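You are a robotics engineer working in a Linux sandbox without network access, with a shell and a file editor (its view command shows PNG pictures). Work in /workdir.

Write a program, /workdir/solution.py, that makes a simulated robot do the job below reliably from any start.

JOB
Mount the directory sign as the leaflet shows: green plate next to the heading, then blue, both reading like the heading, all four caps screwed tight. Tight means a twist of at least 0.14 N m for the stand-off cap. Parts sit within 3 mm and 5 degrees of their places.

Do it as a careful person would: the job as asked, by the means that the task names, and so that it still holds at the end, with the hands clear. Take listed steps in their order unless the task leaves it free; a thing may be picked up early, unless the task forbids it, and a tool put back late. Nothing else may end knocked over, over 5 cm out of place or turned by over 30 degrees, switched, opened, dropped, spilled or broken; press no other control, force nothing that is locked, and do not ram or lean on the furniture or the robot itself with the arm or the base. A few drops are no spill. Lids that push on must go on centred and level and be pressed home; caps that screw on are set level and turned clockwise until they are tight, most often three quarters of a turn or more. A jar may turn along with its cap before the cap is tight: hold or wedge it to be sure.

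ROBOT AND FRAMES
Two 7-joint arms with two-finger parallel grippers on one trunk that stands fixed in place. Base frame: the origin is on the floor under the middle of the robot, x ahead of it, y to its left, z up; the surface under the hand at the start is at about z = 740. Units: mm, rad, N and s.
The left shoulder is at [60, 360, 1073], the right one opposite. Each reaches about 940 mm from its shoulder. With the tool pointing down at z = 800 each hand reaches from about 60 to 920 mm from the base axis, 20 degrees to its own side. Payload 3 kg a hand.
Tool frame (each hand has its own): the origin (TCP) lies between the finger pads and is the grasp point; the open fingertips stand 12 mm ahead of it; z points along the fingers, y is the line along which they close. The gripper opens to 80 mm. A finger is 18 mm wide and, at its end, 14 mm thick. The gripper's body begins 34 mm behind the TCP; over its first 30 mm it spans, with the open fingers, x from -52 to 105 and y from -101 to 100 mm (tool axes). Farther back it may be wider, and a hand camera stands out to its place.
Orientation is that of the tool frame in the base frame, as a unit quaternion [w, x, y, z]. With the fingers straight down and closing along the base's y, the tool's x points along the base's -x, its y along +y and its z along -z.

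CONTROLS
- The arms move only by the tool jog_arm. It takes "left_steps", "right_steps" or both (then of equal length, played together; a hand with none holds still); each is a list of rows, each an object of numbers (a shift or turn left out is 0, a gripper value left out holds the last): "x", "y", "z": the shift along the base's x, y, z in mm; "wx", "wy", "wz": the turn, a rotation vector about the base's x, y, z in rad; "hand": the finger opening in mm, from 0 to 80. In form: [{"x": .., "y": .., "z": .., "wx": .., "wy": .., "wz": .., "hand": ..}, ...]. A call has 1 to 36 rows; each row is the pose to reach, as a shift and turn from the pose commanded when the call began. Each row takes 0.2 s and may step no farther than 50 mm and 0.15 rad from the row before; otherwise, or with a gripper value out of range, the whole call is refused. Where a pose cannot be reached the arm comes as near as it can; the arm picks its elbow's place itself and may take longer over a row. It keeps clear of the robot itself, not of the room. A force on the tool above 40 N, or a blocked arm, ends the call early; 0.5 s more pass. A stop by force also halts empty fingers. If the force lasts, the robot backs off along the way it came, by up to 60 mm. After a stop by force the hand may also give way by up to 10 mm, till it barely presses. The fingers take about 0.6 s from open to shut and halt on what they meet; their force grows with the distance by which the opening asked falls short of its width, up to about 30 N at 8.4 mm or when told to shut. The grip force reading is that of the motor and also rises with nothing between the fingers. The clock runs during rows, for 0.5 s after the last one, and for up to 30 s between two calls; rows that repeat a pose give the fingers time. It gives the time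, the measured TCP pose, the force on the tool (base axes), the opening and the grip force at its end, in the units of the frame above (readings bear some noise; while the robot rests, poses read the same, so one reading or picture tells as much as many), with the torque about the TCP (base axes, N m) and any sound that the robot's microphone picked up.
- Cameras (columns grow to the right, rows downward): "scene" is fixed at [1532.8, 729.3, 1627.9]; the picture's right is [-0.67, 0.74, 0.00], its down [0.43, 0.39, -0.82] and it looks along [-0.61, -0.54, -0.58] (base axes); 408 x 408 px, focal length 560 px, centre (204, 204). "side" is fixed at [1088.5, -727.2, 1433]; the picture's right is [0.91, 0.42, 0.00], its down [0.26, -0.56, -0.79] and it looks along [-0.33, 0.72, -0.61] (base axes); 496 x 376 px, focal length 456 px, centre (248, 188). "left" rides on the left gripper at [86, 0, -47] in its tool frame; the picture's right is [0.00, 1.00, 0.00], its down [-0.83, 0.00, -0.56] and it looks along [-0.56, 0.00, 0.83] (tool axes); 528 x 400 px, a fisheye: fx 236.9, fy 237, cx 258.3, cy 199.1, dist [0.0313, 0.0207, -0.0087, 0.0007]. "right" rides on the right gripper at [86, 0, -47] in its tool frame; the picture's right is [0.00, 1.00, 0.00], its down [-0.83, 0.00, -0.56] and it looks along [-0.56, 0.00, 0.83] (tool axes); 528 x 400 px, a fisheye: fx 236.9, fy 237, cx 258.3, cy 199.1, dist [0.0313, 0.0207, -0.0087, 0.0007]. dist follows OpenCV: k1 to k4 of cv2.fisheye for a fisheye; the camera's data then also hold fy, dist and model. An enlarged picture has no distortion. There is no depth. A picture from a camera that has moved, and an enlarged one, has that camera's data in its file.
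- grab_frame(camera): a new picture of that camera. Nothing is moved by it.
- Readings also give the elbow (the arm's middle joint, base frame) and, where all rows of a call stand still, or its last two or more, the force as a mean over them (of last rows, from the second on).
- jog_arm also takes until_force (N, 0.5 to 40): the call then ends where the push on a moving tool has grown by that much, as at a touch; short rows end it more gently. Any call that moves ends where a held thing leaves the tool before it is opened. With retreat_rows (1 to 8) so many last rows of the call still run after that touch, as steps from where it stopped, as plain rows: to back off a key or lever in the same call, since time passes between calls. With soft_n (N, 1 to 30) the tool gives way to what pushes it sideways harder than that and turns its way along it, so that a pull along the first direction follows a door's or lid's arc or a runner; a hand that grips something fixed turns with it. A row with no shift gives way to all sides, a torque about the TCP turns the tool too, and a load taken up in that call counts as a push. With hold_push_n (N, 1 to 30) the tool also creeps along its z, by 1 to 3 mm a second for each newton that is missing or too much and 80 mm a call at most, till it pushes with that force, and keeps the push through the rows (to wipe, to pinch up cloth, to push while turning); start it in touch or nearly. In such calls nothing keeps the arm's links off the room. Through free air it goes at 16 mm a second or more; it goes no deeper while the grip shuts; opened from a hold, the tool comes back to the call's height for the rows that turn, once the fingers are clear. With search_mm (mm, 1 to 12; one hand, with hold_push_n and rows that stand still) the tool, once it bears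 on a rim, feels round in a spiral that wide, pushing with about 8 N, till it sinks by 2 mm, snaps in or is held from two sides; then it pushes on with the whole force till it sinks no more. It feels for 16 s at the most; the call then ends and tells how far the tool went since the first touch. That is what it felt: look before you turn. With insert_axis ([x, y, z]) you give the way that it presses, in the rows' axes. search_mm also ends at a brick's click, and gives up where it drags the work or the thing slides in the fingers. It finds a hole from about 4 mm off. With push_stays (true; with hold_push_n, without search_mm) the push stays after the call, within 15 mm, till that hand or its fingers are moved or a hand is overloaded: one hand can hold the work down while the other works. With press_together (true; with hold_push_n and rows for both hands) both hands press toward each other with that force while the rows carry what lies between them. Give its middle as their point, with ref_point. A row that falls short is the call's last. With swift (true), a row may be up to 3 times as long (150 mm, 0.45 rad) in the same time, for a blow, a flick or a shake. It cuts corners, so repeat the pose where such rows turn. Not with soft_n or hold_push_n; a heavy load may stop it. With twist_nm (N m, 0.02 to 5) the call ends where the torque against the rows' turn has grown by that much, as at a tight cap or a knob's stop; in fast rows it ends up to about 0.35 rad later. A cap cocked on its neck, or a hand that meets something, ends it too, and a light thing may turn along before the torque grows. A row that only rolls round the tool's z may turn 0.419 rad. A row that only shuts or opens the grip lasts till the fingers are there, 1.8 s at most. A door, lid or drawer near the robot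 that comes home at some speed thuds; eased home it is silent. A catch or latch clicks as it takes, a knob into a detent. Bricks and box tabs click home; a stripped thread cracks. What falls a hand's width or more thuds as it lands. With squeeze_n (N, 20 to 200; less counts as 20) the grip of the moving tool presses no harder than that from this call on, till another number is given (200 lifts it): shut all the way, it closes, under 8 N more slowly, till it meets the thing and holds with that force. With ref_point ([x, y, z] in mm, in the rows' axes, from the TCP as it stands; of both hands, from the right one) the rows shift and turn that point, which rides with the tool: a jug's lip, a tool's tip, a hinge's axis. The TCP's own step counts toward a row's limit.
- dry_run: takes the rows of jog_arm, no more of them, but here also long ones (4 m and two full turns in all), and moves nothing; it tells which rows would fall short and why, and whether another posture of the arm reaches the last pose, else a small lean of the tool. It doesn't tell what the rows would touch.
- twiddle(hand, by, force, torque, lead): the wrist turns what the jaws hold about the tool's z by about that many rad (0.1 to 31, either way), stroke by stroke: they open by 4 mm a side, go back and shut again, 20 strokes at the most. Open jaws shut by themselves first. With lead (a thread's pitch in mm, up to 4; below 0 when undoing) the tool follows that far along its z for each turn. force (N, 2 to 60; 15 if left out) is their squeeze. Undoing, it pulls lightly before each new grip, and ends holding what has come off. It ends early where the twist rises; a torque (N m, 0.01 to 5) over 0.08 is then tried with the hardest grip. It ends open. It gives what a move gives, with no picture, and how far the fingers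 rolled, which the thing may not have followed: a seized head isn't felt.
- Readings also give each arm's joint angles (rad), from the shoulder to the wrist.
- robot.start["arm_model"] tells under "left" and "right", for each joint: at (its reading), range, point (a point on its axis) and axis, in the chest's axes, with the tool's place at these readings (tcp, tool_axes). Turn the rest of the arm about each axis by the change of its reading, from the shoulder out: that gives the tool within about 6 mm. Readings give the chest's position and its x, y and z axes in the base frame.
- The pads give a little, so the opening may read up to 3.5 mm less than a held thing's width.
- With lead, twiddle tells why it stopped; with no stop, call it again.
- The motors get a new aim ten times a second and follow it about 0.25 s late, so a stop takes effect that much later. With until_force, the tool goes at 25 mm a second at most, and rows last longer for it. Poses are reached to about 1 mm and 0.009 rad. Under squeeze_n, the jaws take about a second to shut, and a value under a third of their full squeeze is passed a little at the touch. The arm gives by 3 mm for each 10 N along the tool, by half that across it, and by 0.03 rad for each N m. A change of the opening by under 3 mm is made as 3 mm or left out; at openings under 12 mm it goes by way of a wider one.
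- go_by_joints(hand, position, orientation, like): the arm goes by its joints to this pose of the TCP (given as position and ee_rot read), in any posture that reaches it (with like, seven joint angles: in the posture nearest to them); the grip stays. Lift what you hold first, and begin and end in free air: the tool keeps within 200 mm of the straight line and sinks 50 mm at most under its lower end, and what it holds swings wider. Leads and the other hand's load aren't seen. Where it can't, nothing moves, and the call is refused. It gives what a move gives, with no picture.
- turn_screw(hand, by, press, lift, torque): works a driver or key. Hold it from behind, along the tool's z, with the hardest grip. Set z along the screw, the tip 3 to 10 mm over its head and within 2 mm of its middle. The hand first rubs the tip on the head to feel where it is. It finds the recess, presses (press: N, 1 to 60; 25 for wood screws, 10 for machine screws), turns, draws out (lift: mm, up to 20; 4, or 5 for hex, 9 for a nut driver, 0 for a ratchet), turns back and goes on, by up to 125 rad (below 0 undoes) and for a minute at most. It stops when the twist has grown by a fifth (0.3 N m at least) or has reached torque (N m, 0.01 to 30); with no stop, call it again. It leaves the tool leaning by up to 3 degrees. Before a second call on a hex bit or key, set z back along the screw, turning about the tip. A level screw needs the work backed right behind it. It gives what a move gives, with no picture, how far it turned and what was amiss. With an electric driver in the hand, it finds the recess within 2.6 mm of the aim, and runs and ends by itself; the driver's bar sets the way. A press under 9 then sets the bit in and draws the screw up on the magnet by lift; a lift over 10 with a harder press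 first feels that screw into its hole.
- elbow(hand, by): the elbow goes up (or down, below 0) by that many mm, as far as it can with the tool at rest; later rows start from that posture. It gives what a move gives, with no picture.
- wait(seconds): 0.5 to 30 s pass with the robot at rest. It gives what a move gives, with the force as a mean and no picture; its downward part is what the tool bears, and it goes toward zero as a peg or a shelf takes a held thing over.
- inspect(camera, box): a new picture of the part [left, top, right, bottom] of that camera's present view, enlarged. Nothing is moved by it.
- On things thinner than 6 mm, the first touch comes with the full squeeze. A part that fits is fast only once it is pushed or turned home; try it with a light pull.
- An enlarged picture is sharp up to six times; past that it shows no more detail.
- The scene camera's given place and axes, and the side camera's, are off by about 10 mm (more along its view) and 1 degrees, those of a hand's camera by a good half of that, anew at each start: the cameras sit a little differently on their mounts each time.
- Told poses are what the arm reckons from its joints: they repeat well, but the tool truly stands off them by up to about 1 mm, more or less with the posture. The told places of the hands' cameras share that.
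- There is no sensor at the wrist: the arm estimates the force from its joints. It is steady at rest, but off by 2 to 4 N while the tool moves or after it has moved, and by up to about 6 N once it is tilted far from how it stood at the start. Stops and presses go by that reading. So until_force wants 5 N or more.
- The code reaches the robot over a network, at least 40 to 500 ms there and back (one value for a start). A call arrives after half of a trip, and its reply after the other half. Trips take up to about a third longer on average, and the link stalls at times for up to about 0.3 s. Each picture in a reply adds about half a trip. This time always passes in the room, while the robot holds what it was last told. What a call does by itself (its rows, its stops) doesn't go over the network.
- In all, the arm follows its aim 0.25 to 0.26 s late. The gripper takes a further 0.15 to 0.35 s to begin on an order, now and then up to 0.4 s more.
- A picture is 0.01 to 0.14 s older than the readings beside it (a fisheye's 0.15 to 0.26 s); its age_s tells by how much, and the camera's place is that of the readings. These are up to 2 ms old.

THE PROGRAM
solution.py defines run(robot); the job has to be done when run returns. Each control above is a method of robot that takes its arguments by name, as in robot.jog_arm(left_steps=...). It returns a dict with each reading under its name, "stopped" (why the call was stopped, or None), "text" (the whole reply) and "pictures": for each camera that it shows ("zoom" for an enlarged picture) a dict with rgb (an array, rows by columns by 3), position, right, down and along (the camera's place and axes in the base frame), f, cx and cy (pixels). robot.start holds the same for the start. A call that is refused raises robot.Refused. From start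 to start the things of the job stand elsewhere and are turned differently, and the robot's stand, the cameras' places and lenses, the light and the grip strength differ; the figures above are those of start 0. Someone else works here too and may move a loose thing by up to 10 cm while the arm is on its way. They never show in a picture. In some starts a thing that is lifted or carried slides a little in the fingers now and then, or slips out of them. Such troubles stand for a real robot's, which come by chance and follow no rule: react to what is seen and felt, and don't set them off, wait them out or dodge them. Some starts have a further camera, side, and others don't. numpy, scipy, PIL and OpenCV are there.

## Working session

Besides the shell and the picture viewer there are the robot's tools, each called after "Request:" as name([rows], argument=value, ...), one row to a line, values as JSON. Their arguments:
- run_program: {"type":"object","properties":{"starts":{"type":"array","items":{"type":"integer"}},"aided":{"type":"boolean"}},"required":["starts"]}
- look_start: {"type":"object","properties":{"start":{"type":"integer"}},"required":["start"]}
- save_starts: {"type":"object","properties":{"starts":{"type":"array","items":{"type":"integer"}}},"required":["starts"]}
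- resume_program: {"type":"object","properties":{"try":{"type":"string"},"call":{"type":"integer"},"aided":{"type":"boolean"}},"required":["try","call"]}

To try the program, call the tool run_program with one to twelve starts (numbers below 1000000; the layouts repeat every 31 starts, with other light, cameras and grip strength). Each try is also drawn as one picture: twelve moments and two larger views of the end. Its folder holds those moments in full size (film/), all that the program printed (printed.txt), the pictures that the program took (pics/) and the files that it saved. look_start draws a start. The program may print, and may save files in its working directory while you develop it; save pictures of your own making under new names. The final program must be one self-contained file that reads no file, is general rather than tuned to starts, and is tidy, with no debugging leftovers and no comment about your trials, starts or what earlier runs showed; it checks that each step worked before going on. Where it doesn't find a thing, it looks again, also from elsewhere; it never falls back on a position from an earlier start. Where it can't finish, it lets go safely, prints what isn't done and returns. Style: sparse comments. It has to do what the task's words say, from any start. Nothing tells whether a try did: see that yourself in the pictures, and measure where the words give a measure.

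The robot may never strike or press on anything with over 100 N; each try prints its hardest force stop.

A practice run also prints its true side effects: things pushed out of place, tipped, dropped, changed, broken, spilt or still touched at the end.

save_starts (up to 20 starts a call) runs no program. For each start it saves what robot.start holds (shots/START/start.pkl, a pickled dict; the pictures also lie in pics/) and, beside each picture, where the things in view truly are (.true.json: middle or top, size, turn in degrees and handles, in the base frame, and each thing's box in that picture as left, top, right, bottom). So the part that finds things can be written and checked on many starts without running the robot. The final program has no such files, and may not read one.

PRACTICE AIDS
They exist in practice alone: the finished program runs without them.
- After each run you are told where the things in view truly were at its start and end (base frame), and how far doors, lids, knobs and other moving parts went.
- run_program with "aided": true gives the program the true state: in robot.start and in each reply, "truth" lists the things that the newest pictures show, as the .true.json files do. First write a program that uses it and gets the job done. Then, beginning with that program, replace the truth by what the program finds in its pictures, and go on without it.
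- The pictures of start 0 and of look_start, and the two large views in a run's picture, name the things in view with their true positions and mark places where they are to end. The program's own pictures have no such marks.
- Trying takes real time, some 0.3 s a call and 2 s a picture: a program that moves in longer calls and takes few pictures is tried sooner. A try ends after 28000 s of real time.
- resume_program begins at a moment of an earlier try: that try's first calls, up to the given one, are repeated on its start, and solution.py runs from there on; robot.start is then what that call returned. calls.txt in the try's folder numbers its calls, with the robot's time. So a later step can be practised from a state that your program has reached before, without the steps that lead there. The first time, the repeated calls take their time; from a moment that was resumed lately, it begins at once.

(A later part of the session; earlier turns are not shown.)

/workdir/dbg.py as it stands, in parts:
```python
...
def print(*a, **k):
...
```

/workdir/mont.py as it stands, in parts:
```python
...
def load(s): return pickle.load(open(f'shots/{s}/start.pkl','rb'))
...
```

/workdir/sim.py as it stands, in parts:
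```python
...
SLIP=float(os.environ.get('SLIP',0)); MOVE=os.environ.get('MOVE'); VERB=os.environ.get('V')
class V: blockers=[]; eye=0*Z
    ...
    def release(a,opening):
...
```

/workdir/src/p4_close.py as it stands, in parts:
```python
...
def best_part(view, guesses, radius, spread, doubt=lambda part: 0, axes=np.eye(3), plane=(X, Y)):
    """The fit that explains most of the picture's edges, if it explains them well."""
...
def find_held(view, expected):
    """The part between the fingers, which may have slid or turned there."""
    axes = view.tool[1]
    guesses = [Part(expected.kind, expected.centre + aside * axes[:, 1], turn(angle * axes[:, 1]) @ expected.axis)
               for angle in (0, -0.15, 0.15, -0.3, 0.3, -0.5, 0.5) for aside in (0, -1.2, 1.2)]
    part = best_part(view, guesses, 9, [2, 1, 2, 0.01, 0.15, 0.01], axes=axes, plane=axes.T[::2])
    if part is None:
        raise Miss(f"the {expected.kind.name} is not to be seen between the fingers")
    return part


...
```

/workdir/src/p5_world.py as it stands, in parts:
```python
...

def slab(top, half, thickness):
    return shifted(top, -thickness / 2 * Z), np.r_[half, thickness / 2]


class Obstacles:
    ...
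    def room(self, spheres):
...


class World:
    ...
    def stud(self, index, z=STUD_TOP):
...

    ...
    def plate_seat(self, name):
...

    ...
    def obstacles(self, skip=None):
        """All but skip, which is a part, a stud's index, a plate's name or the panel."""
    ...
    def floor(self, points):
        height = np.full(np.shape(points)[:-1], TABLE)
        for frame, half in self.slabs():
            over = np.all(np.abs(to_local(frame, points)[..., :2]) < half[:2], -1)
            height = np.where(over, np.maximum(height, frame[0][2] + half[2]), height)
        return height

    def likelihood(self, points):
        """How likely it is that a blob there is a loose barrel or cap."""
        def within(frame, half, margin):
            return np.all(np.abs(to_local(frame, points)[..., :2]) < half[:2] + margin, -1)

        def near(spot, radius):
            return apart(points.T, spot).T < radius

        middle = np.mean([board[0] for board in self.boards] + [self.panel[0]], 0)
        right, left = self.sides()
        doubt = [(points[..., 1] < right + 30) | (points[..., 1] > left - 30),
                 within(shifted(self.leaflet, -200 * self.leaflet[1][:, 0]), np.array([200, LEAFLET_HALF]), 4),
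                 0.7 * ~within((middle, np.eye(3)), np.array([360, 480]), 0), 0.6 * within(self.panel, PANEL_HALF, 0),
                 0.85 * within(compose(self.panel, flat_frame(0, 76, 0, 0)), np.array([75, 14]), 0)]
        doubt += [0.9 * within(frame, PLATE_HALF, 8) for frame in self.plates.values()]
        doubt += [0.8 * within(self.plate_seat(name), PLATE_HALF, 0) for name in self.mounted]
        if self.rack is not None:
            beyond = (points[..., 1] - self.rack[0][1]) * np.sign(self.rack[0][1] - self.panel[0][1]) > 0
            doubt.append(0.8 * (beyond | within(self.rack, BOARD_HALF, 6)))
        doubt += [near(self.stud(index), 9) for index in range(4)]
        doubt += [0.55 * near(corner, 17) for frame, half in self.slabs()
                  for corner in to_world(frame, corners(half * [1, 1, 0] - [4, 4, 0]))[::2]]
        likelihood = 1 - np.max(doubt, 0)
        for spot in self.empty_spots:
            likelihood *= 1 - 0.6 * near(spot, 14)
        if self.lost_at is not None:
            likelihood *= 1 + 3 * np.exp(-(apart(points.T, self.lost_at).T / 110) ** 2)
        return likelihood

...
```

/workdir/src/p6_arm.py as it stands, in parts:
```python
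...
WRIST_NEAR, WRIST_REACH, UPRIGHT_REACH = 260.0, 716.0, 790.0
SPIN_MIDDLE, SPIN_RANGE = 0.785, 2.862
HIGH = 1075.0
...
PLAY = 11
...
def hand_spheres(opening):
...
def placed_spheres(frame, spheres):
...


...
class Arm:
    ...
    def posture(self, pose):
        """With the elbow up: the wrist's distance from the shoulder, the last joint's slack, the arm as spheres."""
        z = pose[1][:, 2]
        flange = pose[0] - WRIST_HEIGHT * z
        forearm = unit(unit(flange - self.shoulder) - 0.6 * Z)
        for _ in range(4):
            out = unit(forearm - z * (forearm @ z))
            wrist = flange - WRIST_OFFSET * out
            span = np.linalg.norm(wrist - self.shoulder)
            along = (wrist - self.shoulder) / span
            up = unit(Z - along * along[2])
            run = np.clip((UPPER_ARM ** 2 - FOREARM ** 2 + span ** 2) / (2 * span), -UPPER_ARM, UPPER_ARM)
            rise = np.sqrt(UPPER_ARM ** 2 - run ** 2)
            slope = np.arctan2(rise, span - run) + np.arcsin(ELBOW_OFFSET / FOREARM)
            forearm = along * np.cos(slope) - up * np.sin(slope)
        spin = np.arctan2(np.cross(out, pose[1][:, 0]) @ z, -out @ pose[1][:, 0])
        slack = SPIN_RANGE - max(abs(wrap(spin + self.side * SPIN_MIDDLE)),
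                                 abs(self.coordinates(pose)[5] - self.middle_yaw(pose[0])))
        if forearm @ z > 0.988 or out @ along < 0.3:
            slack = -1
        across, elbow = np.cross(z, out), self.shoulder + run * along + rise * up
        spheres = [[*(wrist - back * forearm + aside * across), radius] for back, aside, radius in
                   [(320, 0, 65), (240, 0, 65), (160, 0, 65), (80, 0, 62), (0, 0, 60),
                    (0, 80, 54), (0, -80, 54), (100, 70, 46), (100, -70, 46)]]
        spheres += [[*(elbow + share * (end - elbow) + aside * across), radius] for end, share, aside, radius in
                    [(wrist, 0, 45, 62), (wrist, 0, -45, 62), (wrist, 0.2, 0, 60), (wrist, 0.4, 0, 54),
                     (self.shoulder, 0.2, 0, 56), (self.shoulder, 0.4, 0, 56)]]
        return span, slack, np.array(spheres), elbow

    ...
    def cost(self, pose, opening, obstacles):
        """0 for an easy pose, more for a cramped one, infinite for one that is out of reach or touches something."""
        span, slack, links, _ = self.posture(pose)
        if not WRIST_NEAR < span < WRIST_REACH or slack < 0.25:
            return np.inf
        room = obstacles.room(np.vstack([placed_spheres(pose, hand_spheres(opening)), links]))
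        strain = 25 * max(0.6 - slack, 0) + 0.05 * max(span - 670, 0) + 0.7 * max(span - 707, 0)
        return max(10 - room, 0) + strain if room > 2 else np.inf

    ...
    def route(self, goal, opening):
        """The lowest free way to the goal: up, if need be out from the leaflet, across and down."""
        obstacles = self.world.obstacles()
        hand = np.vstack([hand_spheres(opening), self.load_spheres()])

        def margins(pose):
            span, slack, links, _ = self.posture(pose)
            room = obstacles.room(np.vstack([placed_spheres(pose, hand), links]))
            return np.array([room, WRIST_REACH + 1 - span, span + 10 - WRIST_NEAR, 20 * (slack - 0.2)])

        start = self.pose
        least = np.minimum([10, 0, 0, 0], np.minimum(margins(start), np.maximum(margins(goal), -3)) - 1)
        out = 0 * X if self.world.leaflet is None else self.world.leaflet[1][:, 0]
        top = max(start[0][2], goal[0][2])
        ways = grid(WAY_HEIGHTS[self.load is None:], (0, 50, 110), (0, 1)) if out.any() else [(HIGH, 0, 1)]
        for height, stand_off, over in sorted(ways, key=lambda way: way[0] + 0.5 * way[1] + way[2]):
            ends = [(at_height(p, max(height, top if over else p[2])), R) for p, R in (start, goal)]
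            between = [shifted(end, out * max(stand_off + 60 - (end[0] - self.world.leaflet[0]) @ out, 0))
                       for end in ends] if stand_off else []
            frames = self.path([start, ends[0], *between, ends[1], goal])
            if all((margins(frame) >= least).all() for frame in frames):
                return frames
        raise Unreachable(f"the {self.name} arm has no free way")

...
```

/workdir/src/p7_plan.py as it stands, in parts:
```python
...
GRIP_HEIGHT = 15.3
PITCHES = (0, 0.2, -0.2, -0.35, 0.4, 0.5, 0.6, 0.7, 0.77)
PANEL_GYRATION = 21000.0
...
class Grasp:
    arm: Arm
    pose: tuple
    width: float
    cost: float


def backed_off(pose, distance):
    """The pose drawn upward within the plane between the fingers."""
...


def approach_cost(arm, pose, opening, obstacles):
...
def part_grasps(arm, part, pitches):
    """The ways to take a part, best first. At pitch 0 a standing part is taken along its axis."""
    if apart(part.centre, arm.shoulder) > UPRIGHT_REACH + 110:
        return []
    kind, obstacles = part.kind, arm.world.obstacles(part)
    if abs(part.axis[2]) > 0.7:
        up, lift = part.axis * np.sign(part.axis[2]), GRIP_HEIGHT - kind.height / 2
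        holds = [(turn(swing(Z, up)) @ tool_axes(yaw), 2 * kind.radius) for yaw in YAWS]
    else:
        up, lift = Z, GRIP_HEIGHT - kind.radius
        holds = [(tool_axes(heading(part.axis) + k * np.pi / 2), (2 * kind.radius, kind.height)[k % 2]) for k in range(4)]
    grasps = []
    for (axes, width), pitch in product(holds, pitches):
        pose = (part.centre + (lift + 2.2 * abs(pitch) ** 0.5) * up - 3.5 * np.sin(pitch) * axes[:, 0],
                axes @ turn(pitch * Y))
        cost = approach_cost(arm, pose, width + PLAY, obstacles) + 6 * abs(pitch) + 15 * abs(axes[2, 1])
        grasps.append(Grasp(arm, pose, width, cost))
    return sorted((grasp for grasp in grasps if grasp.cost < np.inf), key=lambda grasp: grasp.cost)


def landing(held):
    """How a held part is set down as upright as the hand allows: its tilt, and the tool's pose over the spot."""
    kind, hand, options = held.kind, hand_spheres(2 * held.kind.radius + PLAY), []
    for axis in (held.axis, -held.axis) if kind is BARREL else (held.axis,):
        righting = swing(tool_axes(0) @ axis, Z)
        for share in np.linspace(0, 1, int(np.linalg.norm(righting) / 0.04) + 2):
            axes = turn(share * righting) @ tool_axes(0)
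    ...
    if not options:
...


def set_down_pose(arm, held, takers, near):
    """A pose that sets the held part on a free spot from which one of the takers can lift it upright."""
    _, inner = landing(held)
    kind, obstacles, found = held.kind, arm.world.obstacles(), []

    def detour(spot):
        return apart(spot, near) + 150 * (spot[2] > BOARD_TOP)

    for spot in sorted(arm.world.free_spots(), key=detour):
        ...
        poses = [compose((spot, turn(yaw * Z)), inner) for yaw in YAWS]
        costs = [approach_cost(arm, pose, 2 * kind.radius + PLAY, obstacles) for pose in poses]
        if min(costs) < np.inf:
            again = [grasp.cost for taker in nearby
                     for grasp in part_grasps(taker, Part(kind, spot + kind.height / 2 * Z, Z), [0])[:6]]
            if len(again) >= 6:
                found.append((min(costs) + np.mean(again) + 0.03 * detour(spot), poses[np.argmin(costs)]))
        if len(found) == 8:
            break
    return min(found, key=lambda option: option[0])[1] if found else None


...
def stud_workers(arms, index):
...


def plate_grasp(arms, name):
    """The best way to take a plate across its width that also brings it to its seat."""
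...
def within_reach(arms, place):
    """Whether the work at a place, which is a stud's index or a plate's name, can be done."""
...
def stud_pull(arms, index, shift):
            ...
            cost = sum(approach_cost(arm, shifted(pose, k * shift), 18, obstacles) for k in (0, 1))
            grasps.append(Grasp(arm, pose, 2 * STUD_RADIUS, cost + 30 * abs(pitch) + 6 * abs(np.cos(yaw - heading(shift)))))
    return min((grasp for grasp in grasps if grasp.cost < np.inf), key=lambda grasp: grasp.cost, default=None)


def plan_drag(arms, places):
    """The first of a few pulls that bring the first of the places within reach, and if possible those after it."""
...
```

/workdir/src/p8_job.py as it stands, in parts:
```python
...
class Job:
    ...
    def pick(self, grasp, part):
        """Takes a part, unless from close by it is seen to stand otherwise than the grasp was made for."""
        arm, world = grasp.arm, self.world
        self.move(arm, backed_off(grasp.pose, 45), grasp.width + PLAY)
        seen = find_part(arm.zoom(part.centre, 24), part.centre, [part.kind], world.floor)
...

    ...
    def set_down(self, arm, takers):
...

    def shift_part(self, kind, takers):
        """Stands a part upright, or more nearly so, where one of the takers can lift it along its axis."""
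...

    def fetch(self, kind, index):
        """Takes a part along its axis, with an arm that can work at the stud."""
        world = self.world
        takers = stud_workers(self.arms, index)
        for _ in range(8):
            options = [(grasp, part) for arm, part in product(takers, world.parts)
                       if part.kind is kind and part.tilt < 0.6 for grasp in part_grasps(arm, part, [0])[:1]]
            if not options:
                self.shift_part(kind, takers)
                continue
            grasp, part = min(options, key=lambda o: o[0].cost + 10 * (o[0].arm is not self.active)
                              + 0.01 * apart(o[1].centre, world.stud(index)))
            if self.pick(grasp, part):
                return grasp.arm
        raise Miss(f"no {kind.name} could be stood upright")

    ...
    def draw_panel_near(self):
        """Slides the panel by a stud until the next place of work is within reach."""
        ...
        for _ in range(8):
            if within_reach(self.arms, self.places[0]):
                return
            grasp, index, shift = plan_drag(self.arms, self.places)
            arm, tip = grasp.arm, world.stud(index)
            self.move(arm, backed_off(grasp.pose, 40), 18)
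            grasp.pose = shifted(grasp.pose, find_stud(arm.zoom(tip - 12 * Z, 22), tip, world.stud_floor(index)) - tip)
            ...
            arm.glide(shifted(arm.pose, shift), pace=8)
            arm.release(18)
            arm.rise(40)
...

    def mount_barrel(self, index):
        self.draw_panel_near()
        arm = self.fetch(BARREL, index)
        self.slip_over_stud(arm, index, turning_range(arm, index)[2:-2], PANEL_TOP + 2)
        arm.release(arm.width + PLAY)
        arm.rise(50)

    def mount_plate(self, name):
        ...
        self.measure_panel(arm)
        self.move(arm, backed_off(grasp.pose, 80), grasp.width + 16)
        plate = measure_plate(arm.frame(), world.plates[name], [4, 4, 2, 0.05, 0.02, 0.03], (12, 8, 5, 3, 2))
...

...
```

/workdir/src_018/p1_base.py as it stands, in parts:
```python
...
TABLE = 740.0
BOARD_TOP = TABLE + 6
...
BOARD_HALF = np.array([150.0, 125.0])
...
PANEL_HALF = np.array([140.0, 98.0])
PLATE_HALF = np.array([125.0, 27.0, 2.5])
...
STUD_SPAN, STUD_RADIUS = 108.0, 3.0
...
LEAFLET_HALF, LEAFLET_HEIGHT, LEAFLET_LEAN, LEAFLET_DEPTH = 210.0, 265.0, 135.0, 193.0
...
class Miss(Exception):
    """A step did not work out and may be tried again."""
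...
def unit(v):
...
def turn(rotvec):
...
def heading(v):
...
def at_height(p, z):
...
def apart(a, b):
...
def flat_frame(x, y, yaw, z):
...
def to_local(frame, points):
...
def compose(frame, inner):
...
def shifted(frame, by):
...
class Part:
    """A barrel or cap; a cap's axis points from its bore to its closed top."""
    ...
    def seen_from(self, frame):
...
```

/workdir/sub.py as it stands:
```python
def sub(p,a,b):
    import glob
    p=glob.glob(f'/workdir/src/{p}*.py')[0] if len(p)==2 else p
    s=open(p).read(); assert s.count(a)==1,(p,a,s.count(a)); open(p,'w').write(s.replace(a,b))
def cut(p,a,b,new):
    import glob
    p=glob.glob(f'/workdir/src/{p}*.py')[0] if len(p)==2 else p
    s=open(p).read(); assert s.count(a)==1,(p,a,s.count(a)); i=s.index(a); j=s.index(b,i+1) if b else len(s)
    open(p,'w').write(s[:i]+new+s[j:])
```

```bash
cd /workdir && cat > e5.py <<'E'
from sub import *
sub('p6','''        room = obstacles.room(np.vstack([placed_spheres(pose, hand_spheres(opening)), links]))
''','''        hand_room, link_room = obstacles.room(placed_spheres(pose, hand_spheres(opening))), obstacles.room(links)
        if hand_room < 2 or link_room < -LINK_MARGIN:
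            return np.inf
''')
sub('p6','''        return max(10 - room, 0) + strain if room > 2 else np.inf''','''        return max(10 - min(hand_room, link_room), 0) + 2 * max(2 - link_room, 0) + strain''')
sub('p6','''np.maximum(margins(goal), -3)) - 1)''','''np.maximum(margins(goal), [-LINK_MARGIN, -3, -3, -3])) - 1)''')
sub('p6','''SPIN_MIDDLE, SPIN_RANGE''','''LINK_MARGIN = 14
SPIN_MIDDLE, SPIN_RANGE''')
sub('p6','[(wrist, 0, 45, 62), (wrist, 0, -45, 62),','[(wrist, 0, 52, 59), (wrist, 0, -52, 59), (wrist, 0, 0, 59),')
sub('p7','0.6, 0.7, 0.77)','0.6, 0.7, 0.77, 0.85)')
sub('p7','''        if len(found) == 8:
''','''        if len(found) == 40 or sum(cost < 25 for cost, _ in found) == 10:
''')
sub('p8','''        for _ in range(8):
            options = [(grasp, part) for arm, part in product(takers, world.parts)
                       if part.kind is kind and part.tilt < 0.6 for grasp in part_grasps(arm, part, [0])[:1]]
''','''        for count in range(8):
            options = [(grasp, part) for arm, part in product(takers, world.parts) if part.kind is kind and part.tilt < 0.6
                       for grasp in part_grasps(arm, part, [0])[:1] if grasp.cost < 18 + 8 * count]
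''')
E
python3 e5.py; grep -n "least = " src/p6_arm.py; export OMP_NUM_THREADS=1 OPENBLAS_NUM_THREADS=1; (V=1 SEEDS="0 1 2" timeout 570 python3 sim.py 20 22 > o1.txt 2>&1 & V=1 SEEDS="0 1 2" timeout 570 python3 sim.py 13 2 > o2.txt 2>&1; wait); cat o1.txt o2.txt | cut -c1-330; python3 t34.py 019_start22 019_start13 019_start5 019_start10 018_start24 | cut -c1-400
```

```text
150:        least = np.minimum([10, 0, 0, 0], np.minimum(margins(start), np.maximum(margins(goal), [-LINK_MARGIN, -3, -3, -3])) - 1)
20 0 ok 12s turn 0 sets 3 drags 0 b0l b1l setl[614  75 767] b2r b3l greenr bluer setl[674  75 789] setl[778 240 753]
22 0 ok 14s turn -2 sets 5 drags 2 b2l setl[680  22 750] b3r b0l <r3 -60,-0> setl[680  52 767] b1r <l2 -48,13> greenr bluer setl[815 382 753] setl[785 292 753] setl[815 368 753]
20 1 ok 12s turn 0 sets 4 drags 0 b0l b1l setl[614  75 767] b2r setl[644 240 756] b3l greenr bluer setl[674  75 789] setl[778 240 753]
22 1 ok 13s turn -17 sets 5 drags 1 b2l setl[680  38 750] b3r b0l <r3 -87,23> setl[665  82 767] b1r greenr bluer setl[815 382 753] setl[755 292 753] setl[815 368 753]
20 2 ok 11s turn 0 sets 4 drags 0 b1l b0l setl[614  75 767] b2r setl[644 240 756] b3l greenr bluer setl[658  75 789] setl[824 240 747]
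22 2 ok 11s turn -16 sets 4 drags 1 b2l setl[665  52 750] b3r b0l <r3 -87,23> setl[665  82 767] b1r greenr bluer setl[755 292 753] setl[815 368 753]
13 0 ok 19s turn 3 sets 5 drags 2 setl[694   4 767] b0r b1l <l1 -58,-16> setl[680 -86 767] b2r <r0 -43,25> b3l greenr bluer setl[686 -53 789] setl[784 168 753] setl[691 -98 789]
2 0 ok 12s turn 0 sets 4 drags 0 b1l b0l b3l setl[576 188 756] b2r greenr bluer setl[591 188 753] setl[771 263 753] setl[771 218 753]
13 1 ok 20s turn 12 sets 6 drags 1 setl[694 -12 767] b0r b1l <l1 -70,-0> setl[680 -86 767] b2r b3l greenr bluer setl[698 -68 789] setl[784 168 753] setl[664 108 753] setl[698 -68 789]
2 1 ok 12s turn 0 sets 4 drags 0 b1l b0l b3l setl[576 203 756] b2r greenr bluer setl[591 188 753] setl[771 263 753] setl[771 218 753]
13 2 ok 19s turn 14 sets 5 drags 2 setl[694   4 767] b0r b1l <l1 -58,-16> <r1 -17,10> setl[680 -86 767] b2r b3l greenr bluer setl[696 -69 789] setl[784 168 753] setl[696 -69 789]
2 2 ok 13s turn 0 sets 4 drags 0 b1l b0l b3l setl[576 188 756] b2r greenr bluer setl[591 188 753] setl[771 263 753] setl[771 218 753]
019_start22 456l:-1@12 457l:-1@12
019_start13 91l:7@13 92l:7@13
019_start5 
019_start10 
018_start24 63l:12@13 64l:10@13 570r:9@6 571r:9@6 637l:-8@12 638l:9@12 663r:5@12 664r:-14@12 665r:-0@12B 666r:-0@12 688r:3@12 689r:2@12B 690r:-16@12 691r:-15@12 713r:4@12 714r:0@12B 715r:-15@12 716r:-15@12 738r:3@12 739r:-0@12B 740r:-2@12B 741r:-2@12 763r:3@12 764r:-16@12 765r:-19@12 766r:-18@12 788r:4@12 789r:-17@12 790r:-2@12B 791r:-2@12 814r:4@12 815r:-18@12 816r:-21@12 817r:-20@12B 818r:7@12 8
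```

```bash
cd /workdir && export OMP_NUM_THREADS=1 OPENBLAS_NUM_THREADS=1; (MOVE=1 SEEDS="3 4" python3 sim.py $(seq 0 30) > o1.txt 2>&1 & SLIP=0.012 SEEDS="5 6" python3 sim.py $(seq 0 30) > o2.txt 2>&1; wait); cat o1.txt o2.txt | awk '{ if (NF>10 || $3!="ok") print }' | cut -c1-520; wc -l o1.txt o2.txt
```

```text
Still running in the background as job /tmp/bash_jobs.1000/127376b9e0ee (pid 6997).
```

```bash
cat /tmp/bash_jobs.1000/127376b9e0ee/stdout
```

```text
2 3 STUCK 11s turn 0 sets 3 drags 0 moved[1019.  125.  751.] b1l b0l b3l setl[576 188 756] b2r greenr bluer setl[591 188 753] setl[771 263 753] !ng on a cap: no cap is found within reach.
13 3 STUCK 19s turn 14 sets 4 drags 2 moved[937. 196. 747.] setr[694   4 767] b0r b1l <l1 -58,-16> <r1 -17,10> setl[680 -86 767] b2r b3l greenr bluer setl[697 -70 789] setl[800 154 753] !ng on a cap: no cap is found within reach.
22 3 STUCK 13s turn -17 sets 3 drags 2 moved[766. 192. 768.] b2l setl[680  38 750] b3r b0l <r3 -60,-0> setl[680  68 767] b1r <r1 -39,10> greenr bluer setl[815 368 753] !ng on a cap: no cap is found within reach.
25 3 STUCK 19s turn 55 sets 1 drags 8 moved[745. 195. 747.] <r3 -10,-17> <l2 0,70> <l1 42,-42> b3l b1l setl[580 345 756] b2l <l2 -15,26> <r1 116,-31> <r1 14,-14> <l2 -70,-0> <r3 -87,23> !a barrel: no barrel is found within reach.
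10 4 STUCK 17s turn 16 sets 4 drags 1 moved[923.  84. 747.] b2l b0l <r2 -60,-104> setl[575 185 756] b3r setl[575 185 756] b1r greenr bluer setl[680  65 747] setl[620 140 753] !ng on a cap: no cap is found within reach.
25 4 STUCK 48s turn 84 sets 4 drags 32 moved[703. 150. 751.] <r3 -10,-17> <l2 0,50> <r1 43,-25> b3l b1l setl[580 345 756] b2l <l2 -26,15> <l1 -5,9> <l1 -20,-0> <l3 -3,-10> <l3 3,10> <l3 -3,-10> <r1 0,10> <l3 -3,-10> !nting a barrel: the panel is out of reach. <r3 -3,10> <l3 0,-10> <l3 0,10> <r1 3,-10> <l2 -3,10> <r1 48,-13> <r1 90,0> <l2 -30,-0> !nting a barrel: the panel is out of reach. <r3 121,-70> <l2 -70,-0> setl[655 240 756] b0l <l2 60,0> <r3 -121,70> greenr bluer <r3 95,-55> <l2 -48,-13> <l2 -30,-0> setl[805
25 5 STUCK 19s turn 57 sets 2 drags 5 <r3 -14,-14> <l2 0,80> <r1 95,-55> b3l setl[625 120 750] b1r setl[580 345 756] b2l <l2 -68,18> <l2 -39,-10> !a barrel: no barrel is found within reach.
28 5 ok 25s turn 0 sets 6 drags 0 b3l setl[530 425 756] b1l drop[481. 376. 750.]t90 setl[530 410 756] b2l drop[736. 231. 750.]t90 setl[725 230 750]t90 ! barrel: no barrel could be stood upright. setl[725 230 750]t90 drop[727. 225. 750.]t90 setl[695 290 756] b0l greenr bluer drop[731. 242. 747.]t0 setl[770 290 753]
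28 6 ok 63s turn 1 sets 10 drags 1 b3l setl[530 425 756] b1l drop[538. 404. 756.]t0 b2l setl[695 290 756] b0l greenr bluer drop[737. 148. 793.]t90 <l2 10,17> setl[770 290 753] setl[665 215 751]t90 drop[675. 212. 751.]t90 setl[665 215 751]t90 !g on a cap: no cap could be stood upright. setl[665 215 751]t90 !g on a cap: no cap could be stood upright. setl[665 215 751]t90 !g on a cap: no cap could be stood upright. setl[665 215 751]t90 drop[676. 210. 751.]t90 setl[665 215 751]t90 setl[650 290 753]
  62 o1.txt
  62 o2.txt
 124 total
```

```bash
cd /workdir && cat > e6.py <<'E'
from sub import *
sub('p7','''        return apart(spot, near) + 150 * (spot[2] > BOARD_TOP)
''','''        return apart(spot, near) + 150 * (spot[2] != BOARD_TOP)
''')
sub('p7','''        costs = [approach_cost(arm, pose, 2 * kind.radius + PLAY, obstacles) for pose in poses]
''','''        # A part that will still lie is best righted next if it lies across the arm's reach.
        outward = unit(at_height(spot - arm.shoulder, 0)) * (tilt > 1.2)
        costs = [approach_cost(arm, pose, 2 * kind.radius + PLAY, obstacles) + 15 * abs(pose[1] @ held.axis @ outward)
                 for pose in poses]
''')
sub('p7','    _, inner = landing(held)','    tilt, inner = landing(held)')
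cut('p8','    def shift_part(','    def fetch(','''    def shift_part(self, parts, takers):
        """Stands one of the parts more upright, where a taker can lift it along its axis; gives whether one could be."""
        options = []
        for arm, part in product(self.arms, parts):
            for grasp in part_grasps(arm, part, PITCHES)[:60:1 if part.tilt > 0.8 else 6]:
                tilt, _ = landing(part.seen_from(grasp.pose))
                way = min(apart(part.centre, taker.shoulder) for taker in takers)
                options.append((grasp.cost + 60 * tilt + 0.02 * way, grasp, part))
        for _, grasp, part in sorted(options, key=lambda option: option[0])[:6]:
            if set_down_pose(grasp.arm, part.seen_from(grasp.pose), takers, part.centre) is not None:
                if self.pick(grasp, part):
                    self.set_down(grasp.arm, takers)
                return True
        return False

''')
cut('p8','    def fetch(','            grasp, part = min(options','''    def fetch(self, kind, index):
        """Takes a part along its axis, with an arm that can work at the stud."""
        world = self.world
        takers = stud_workers(self.arms, index)
        for count in range(8):
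            parts = [part for part in world.parts if part.kind is kind]
            options = [(grasp, part) for arm, part in product(takers, parts) if part.tilt < 0.6
                       for grasp in part_grasps(arm, part, [0])[:1] if grasp.cost < 18 + 8 * count]
            if not options:
                if self.shift_part(parts, takers):
                    continue
                world.parts = [part for part in world.parts if part not in parts]
                raise Miss(f"no {kind.name} is found within reach")
''')
sub('p8','''            grasp, index, shift = plan_drag(self.arms, self.places)
''','''            for part in list(world.parts):
                if world.floor(part.centre) == TABLE and within(world.panel, part.centre, PANEL_HALF + 75):
                    self.shift_part([part], self.arms)
            grasp, index, shift = plan_drag(self.arms, self.places)
''')
sub('p5','''        def within(frame, half, margin):
            return np.all(np.abs(to_local(frame, points)[..., :2]) < half[:2] + margin, -1)

''','''        def on(frame, half):
            return within(frame, points, np.asarray(half))

''')
cut('p5','                 within(shifted(self.leaflet','        doubt += [near(self.stud','''                 on(shifted(self.leaflet, -200 * self.leaflet[1][:, 0]), [204, LEAFLET_HALF + 4]),
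                 0.7 * ~on((middle, np.eye(3)), [360, 480]), 0.6 * on(self.panel, PANEL_HALF),
                 0.85 * on(compose(self.panel, flat_frame(0, 76, 0, 0)), [75, 14])]
        doubt += [0.9 * on(frame, PLATE_HALF + 8) for frame in self.plates.values()]
        doubt += [0.8 * on(self.plate_seat(name), PLATE_HALF) for name in self.mounted]
        if self.rack is not None:
            beyond = (points[..., 1] - self.rack[0][1]) * np.sign(self.rack[0][1] - self.panel[0][1]) > 0
            doubt.append(0.8 * (beyond | on(self.rack, BOARD_HALF + 6)))
''')
sub('p5','''            over = np.all(np.abs(to_local(frame, points)[..., :2]) < half[:2], -1)
            height = np.where(over, np''','''            height = np.where(within(frame, points, half), np''')
sub('p5','''def slab(top''','''def within(frame, points, half):
    return np.all(np.abs(to_local(frame, points)[..., :2]) < half[:2], -1)


def slab(top''')
sub('p4','''    part = best_part(view, guesses, 9, [2, 1, 2, 0.01, 0.15, 0.01], axes=axes, plane=axes.T[::2])
''','''
    def change(part):
        return 10 * np.linalg.norm(part.axis - expected.axis) + 0.3 * np.linalg.norm(part.centre - expected.centre)

    part = best_part(view, guesses, 9, [2, 1, 2, 0.01, 0.15, 0.01], change, axes, axes.T[::2])
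''')
E
python3 e6.py; export OMP_NUM_THREADS=1 OPENBLAS_NUM_THREADS=1; (MOVE=1 V=1 SEEDS="3 4 0 1" timeout 500 python3 sim.py 25 22 > o1.txt 2>&1 & SLIP=0.012 V=1 SEEDS="5 6 7 8" timeout 500 python3 sim.py 25 28 > o2.txt 2>&1; wait); cat o1.txt o2.txt | cut -c1-420
```

```text
25 3 ok 21s turn 45 sets 4 drags 5 moved[745. 195. 747.] <r3 -10,-17> <l2 0,70> setl[655 240 756] setl[745 240 753] <r1 78,-45> b3l b1l <r3 -9,5> b2l <l2 -87,23> setl[580 345 756] b0l greenr bluer setl[805 270 753]
22 3 STUCK 13s turn -17 sets 3 drags 2 moved[766. 192. 768.] b2l setl[680  38 750] b3r b0l <r3 -60,-0> setl[680  68 767] b1r <r1 -39,10> greenr bluer setl[815 368 753] !ng on a cap: no cap is found within reach.
25 4 ok 23s turn 46 sets 6 drags 4 moved[703. 150. 751.] setl[700 240 753] <r3 -10,-17> <l2 0,80> setl[640 105 767] b3r b1l setl[580 345 756] b2l setl[640 240 756] <l1 78,-45> setl[805 255 753] <l2 -90,-0> b0l greenr bluer setl[805 255 753]
22 4 ok 11s turn 1 sets 3 drags 2 moved[791. 306. 753.] b2l setl[680  38 750] b3r b0l <r3 -60,-0> setl[680  52 767] b1r <l2 -60,-0> greenr bluer setl[815 368 753]
25 0 STUCK 21s turn 44 sets 3 drags 4 moved[929. 217. 747.] <r3 -5,-19> <l2 -21,77> setl[655 240 756] <l3 49,-49> b3l b1l b2l <l2 -87,23> setl[580 360 756] b0l greenr bluer setl[805 240 753] !ng on a cap: no cap is found within reach.
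22 0 ok 15s turn -11 sets 6 drags 1 moved[868. 423. 756.] b2l setl[680  22 750] b3r b0l setl[755 292 753] <r3 -60,-0> setl[680  68 767] b1r greenr bluer setl[695  82 789] setl[815 382 753] setl[815 368 753]
25 1 ok 20s turn 46 sets 4 drags 4 moved[758. 309. 757.] <r3 -10,-17> <l2 0,80> b3l b1l setl[580 360 756] b2l setl[655 240 756] <l1 69,-40> <l2 -90,-0> b0l greenr bluer setl[805 255 753] setl[760 300 753]
22 1 ok 12s turn -16 sets 4 drags 1 moved[787. 277. 753.] b2l setl[680  38 750] b3r b0l <r3 -87,23> setl[665  82 767] b1r greenr bluer setl[815 382 753] setl[815 368 753]
25 5 ok 25s turn 50 sets 4 drags 5 <r3 -14,-14> <l2 0,80> setl[670 240 756] <r1 95,-55> b3l drop[600. 224. 756.]t0 setl[625 120 750] b1r b2l <l2 -77,21> <l0 -17,-10> setl[580 345 756] b0l greenr bluer setl[805 270 753]
28 5 ok 11s turn 0 sets 5 drags 0 b3l setl[530 425 756] b1l drop[481. 376. 750.]t90 setl[530 410 756] b2l drop[736. 231. 750.]t90 setl[740 290 756]t90 setl[740 290 756] b0l greenr bluer setl[770 290 753]
25 6 ok 18s turn 46 sets 3 drags 4 <r3 -14,-14> <l2 0,70> setl[670 240 756] <l1 78,-45> b3l b1l b2l <l2 -87,23> setl[580 345 756] b0l greenr bluer setl[805 270 753]
28 6 ok 15s turn 1 sets 5 drags 1 b3l setl[530 425 756] b1l drop[538. 404. 756.]t0 b2l setl[695 290 756] b0l greenr bluer drop[737. 148. 793.]t90 setl[770 290 753] <l2 10,17> setl[740 305 757]t90 drop[749. 301. 757.]t90 setl[740 305 753]
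25 7 ok 22s turn 45 sets 5 drags 4 <r3 -5,-19> <l2 0,90> b3l b1l drop[572. 344. 756.]t90 setl[580 345 756] b2l setl[655 240 756] <l1 61,-35> setl[820 285 753] <l2 -90,-0> b0l greenr bluer drop[706.   2. 793.]t90 setl[805 255 753] setr[712  -4 789]
28 7 ok 7s turn 0 sets 4 drags 0 b3l setl[530 425 756] b1l setl[530 395 756] b2l setl[695 290 756] b0l greenr bluer setl[770 290 753]
25 8 ok 24s turn 51 sets 4 drags 5 <r3 -10,-17> <l2 0,80> setl[655 105 767] drop[598.  79. 767.]t0 setl[655 240 756] <r1 87,-50> b3l b1l b2l <l2 -29,8> <l2 -70,-0> setl[580 345 756] b0l greenr bluer setl[805 270 753]
28 8 STUCK 10s turn 4 sets 2 drags 1 b3l drop[592. 297. 756.]t0 b1l setl[725 290 756] b2l setl[770 290 753] <l0 0,20> !a barrel: no barrel is found within reach.
```

```bash
cd /workdir && cat > e7.py <<'E'
from sub import *
sub('p7','''    width: float
    cost: float
''','''    width: float
    opening: float
    cost: float
''')
cut('p7','    grasps = []\n    for (axes, width), pitch in product(holds','def landing(','''    grasps = []
    for higher, play in (0, PLAY), (3.5, PLAY / 2):
        for (axes, width), pitch in product(holds, pitches):
            point = part.centre + (lift + higher + 2.2 * abs(pitch) ** 0.5) * up - 3.5 * np.sin(pitch) * axes[:, 0]
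            pose = point, axes @ turn(pitch * Y)
            cost = approach_cost(arm, pose, width + play, obstacles) + 6 * abs(pitch) + 15 * abs(axes[2, 1]) + 5 * higher
            if cost < np.inf:
                grasps.append(Grasp(arm, pose, width, width + play, cost))
        if len(grasps) >= len(pitches):
            break
    return sorted(grasps, key=lambda grasp: grasp.cost)


''')
sub('p7','grasps.append(Grasp(arm, pose, width, cost))\n    best','grasps.append(Grasp(arm, pose, width, width + 16, cost))\n    best')
sub('p7','''            grasps.append(Grasp(arm, pose, 2 * STUD_RADIUS, cost + 30 * abs(pitch) + 6 * abs(np.cos(yaw - heading(shift)))))''','''            cost += 30 * abs(pitch) + 6 * abs(np.cos(yaw - heading(shift)))
            grasps.append(Grasp(arm, pose, 2 * STUD_RADIUS, 18, cost))''')
sub('p7','''part_grasps(taker, Part(kind, spot + kind.height / 2 * Z, Z), [0])[:6]]''','''part_grasps(taker, Part(kind, spot + kind.height / 2 * Z, Z), [0])[:6]]''')
sub('p8','backed_off(grasp.pose, 45), grasp.width + PLAY)','backed_off(grasp.pose, 45), grasp.opening)')
sub('p8','backed_off(grasp.pose, 40), 18)','backed_off(grasp.pose, 40), grasp.opening)')
sub('p8','arm.release(18)','arm.release(grasp.opening)')
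sub('p8','backed_off(grasp.pose, 80), grasp.width + 16)','backed_off(grasp.pose, 80), grasp.opening)')
sub('p8','''            for part in list(world.parts):
                if world.floor(part.centre) == TABLE and within(world.panel, part.centre, PANEL_HALF + 75):
                    self.shift_part([part], self.arms)
''','''            self.clear_panel(75)
''')
sub('p8','''    def fetch(self, kind''','''    def clear_panel(self, margin):
        """Moves loose parts off the panel and off the table round it."""
        world = self.world
        for part in list(world.parts):
            if world.floor(part.centre) != BOARD_TOP and within(world.panel, part.centre, PANEL_HALF + margin):
                self.shift_part([part], self.arms)

    def fetch(self, kind''')
sub('p8','''        self.draw_panel_near()
        world, grasp = self.world, plate_grasp(self.arms, name)
        arm = grasp.arm
''','''        self.clear_panel(0)
        self.draw_panel_near()
        world, grasp = self.world, plate_grasp(self.arms, name)
        arm = grasp.arm
''')
E
python3 e7.py; export OMP_NUM_THREADS=1 OPENBLAS_NUM_THREADS=1; (MOVE=1 V=1 SEEDS="3" timeout 500 python3 sim.py 22 0 15 21 30 > o1.txt 2>&1 & SLIP=0.012 V=1 SEEDS="8 9 10" timeout 500 python3 sim.py 28 > o2.txt 2>&1; wait); cat o1.txt o2.txt | cut -c1-420
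```

```text
22 3 ok 14s turn -17 sets 5 drags 2 moved[766. 192. 768.] b2l setl[680  38 750] b3r b0l <r3 -60,-0> setl[680  68 767] b1r setl[785 292 757]t90 <r1 -39,10> greenr bluer setl[815 382 753] setl[785 292 753]
0 3 ok 11s turn 0 sets 5 drags 0 moved[820. 123. 747.] b0l b1l setl[580 194 756] b2r setl[624 194 756] b3l greenr bluer setl[580 194 753] setl[774 208 753] setl[774 268 753]
15 3 ok 10s turn 0 sets 5 drags 0 moved[711. 221. 753.] b0r b1l setl[575 140 756] b2r setl[530 275 756] b3l greenr bluer setl[620 140 753] setl[770 200 753] setl[620 140 753]
21 3 ok 7s turn 0 sets 3 drags 0 moved[ 614. -306.  757.] b0r b2r setr[ 805 -280  756] b1r setr[ 580 -190  756] b3r greenl bluel setr[ 610 -310  753]
30 3 ok 7s turn 0 sets 3 drags 0 moved[ 909. -354.  750.] b1r b0r setr[ 530 -230  756] b3l setr[ 770 -335  756]t90 setr[ 770 -335  756] b2r greenl bluel
28 8 ok 11s turn 4 sets 4 drags 1 b3l drop[592. 297. 756.]t0 b1l setl[725 290 756] b2l setl[770 290 753] <l0 0,20> setl[530 410 756] b0l greenr bluer drop[690. 342. 757.]t90 setl[695 335 753]
28 9 ok 18s turn 7 sets 6 drags 2 b3l setl[530 425 756] b1l setl[530 410 756] b2l setl[695 290 756] setl[770 290 753] <l0 0,20> b0l greenr bluer drop[768.  94. 793.]t90 <l0 5,19> setl[755  95 793]t90 setl[755  95 789]
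28 10 ok 12s turn 2 sets 3 drags 1 b3l b1l drop[485. 380. 750.]t90 setl[530 410 756] b2l setl[740 290 756] setl[770 335 753] <l2 0,20> b0l greenr bluer
```

```bash
cd /workdir && cat > e8.py <<'E'
from sub import *
sub('p7','150 * (spot[2] != BOARD_TOP)','300 * (spot[2] != BOARD_TOP)')
sub('p8','''            if within_reach(self.arms, self.places[0]):
                return
            self.clear_panel(75)
''','''            if not within_reach(self.arms, self.places[0]):
                self.clear_panel(75)
            if within_reach(self.arms, self.places[0]):
                return
''')
E
python3 e8.py; cat > drops.py <<'E'


# DEV: lets things fall on the way, to practise the recovery
_f0 = Arm.follow
_D = dict(rs=None, left=dict(plate=2, barrel=1, cap=2))
def _follow(self, frames, opening=None):
    if _D['rs'] is None: _D['rs'] = np.random.RandomState(int(abs(self.pose[0].sum()) * 10) % 100000)
    rs = _D['rs']
    if self.load is not None and len(frames) > 4:
        what = self.load.kind.name if isinstance(self.load, Part) else 'plate'
        if _D['left'][what] and rs.rand() < (0.7 if what == 'plate' else 0.35):
            _D['left'][what] -= 1
            n = max(int(len(frames) * rs.uniform(0.35, 1.0)), 1)
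            _f0(self, frames[:n])
            self.release(self.width + 10); self.world.lost_at = self.pose[0]
            print(f'DROP {what} at {self.pose[0].round()} {n}/{len(frames)}')
            raise Miss('what was held has slipped out')
    return _f0(self, frames, opening)
Arm.follow = _follow
E
./mk d drops.py
```

```text
1998 solution.py
```

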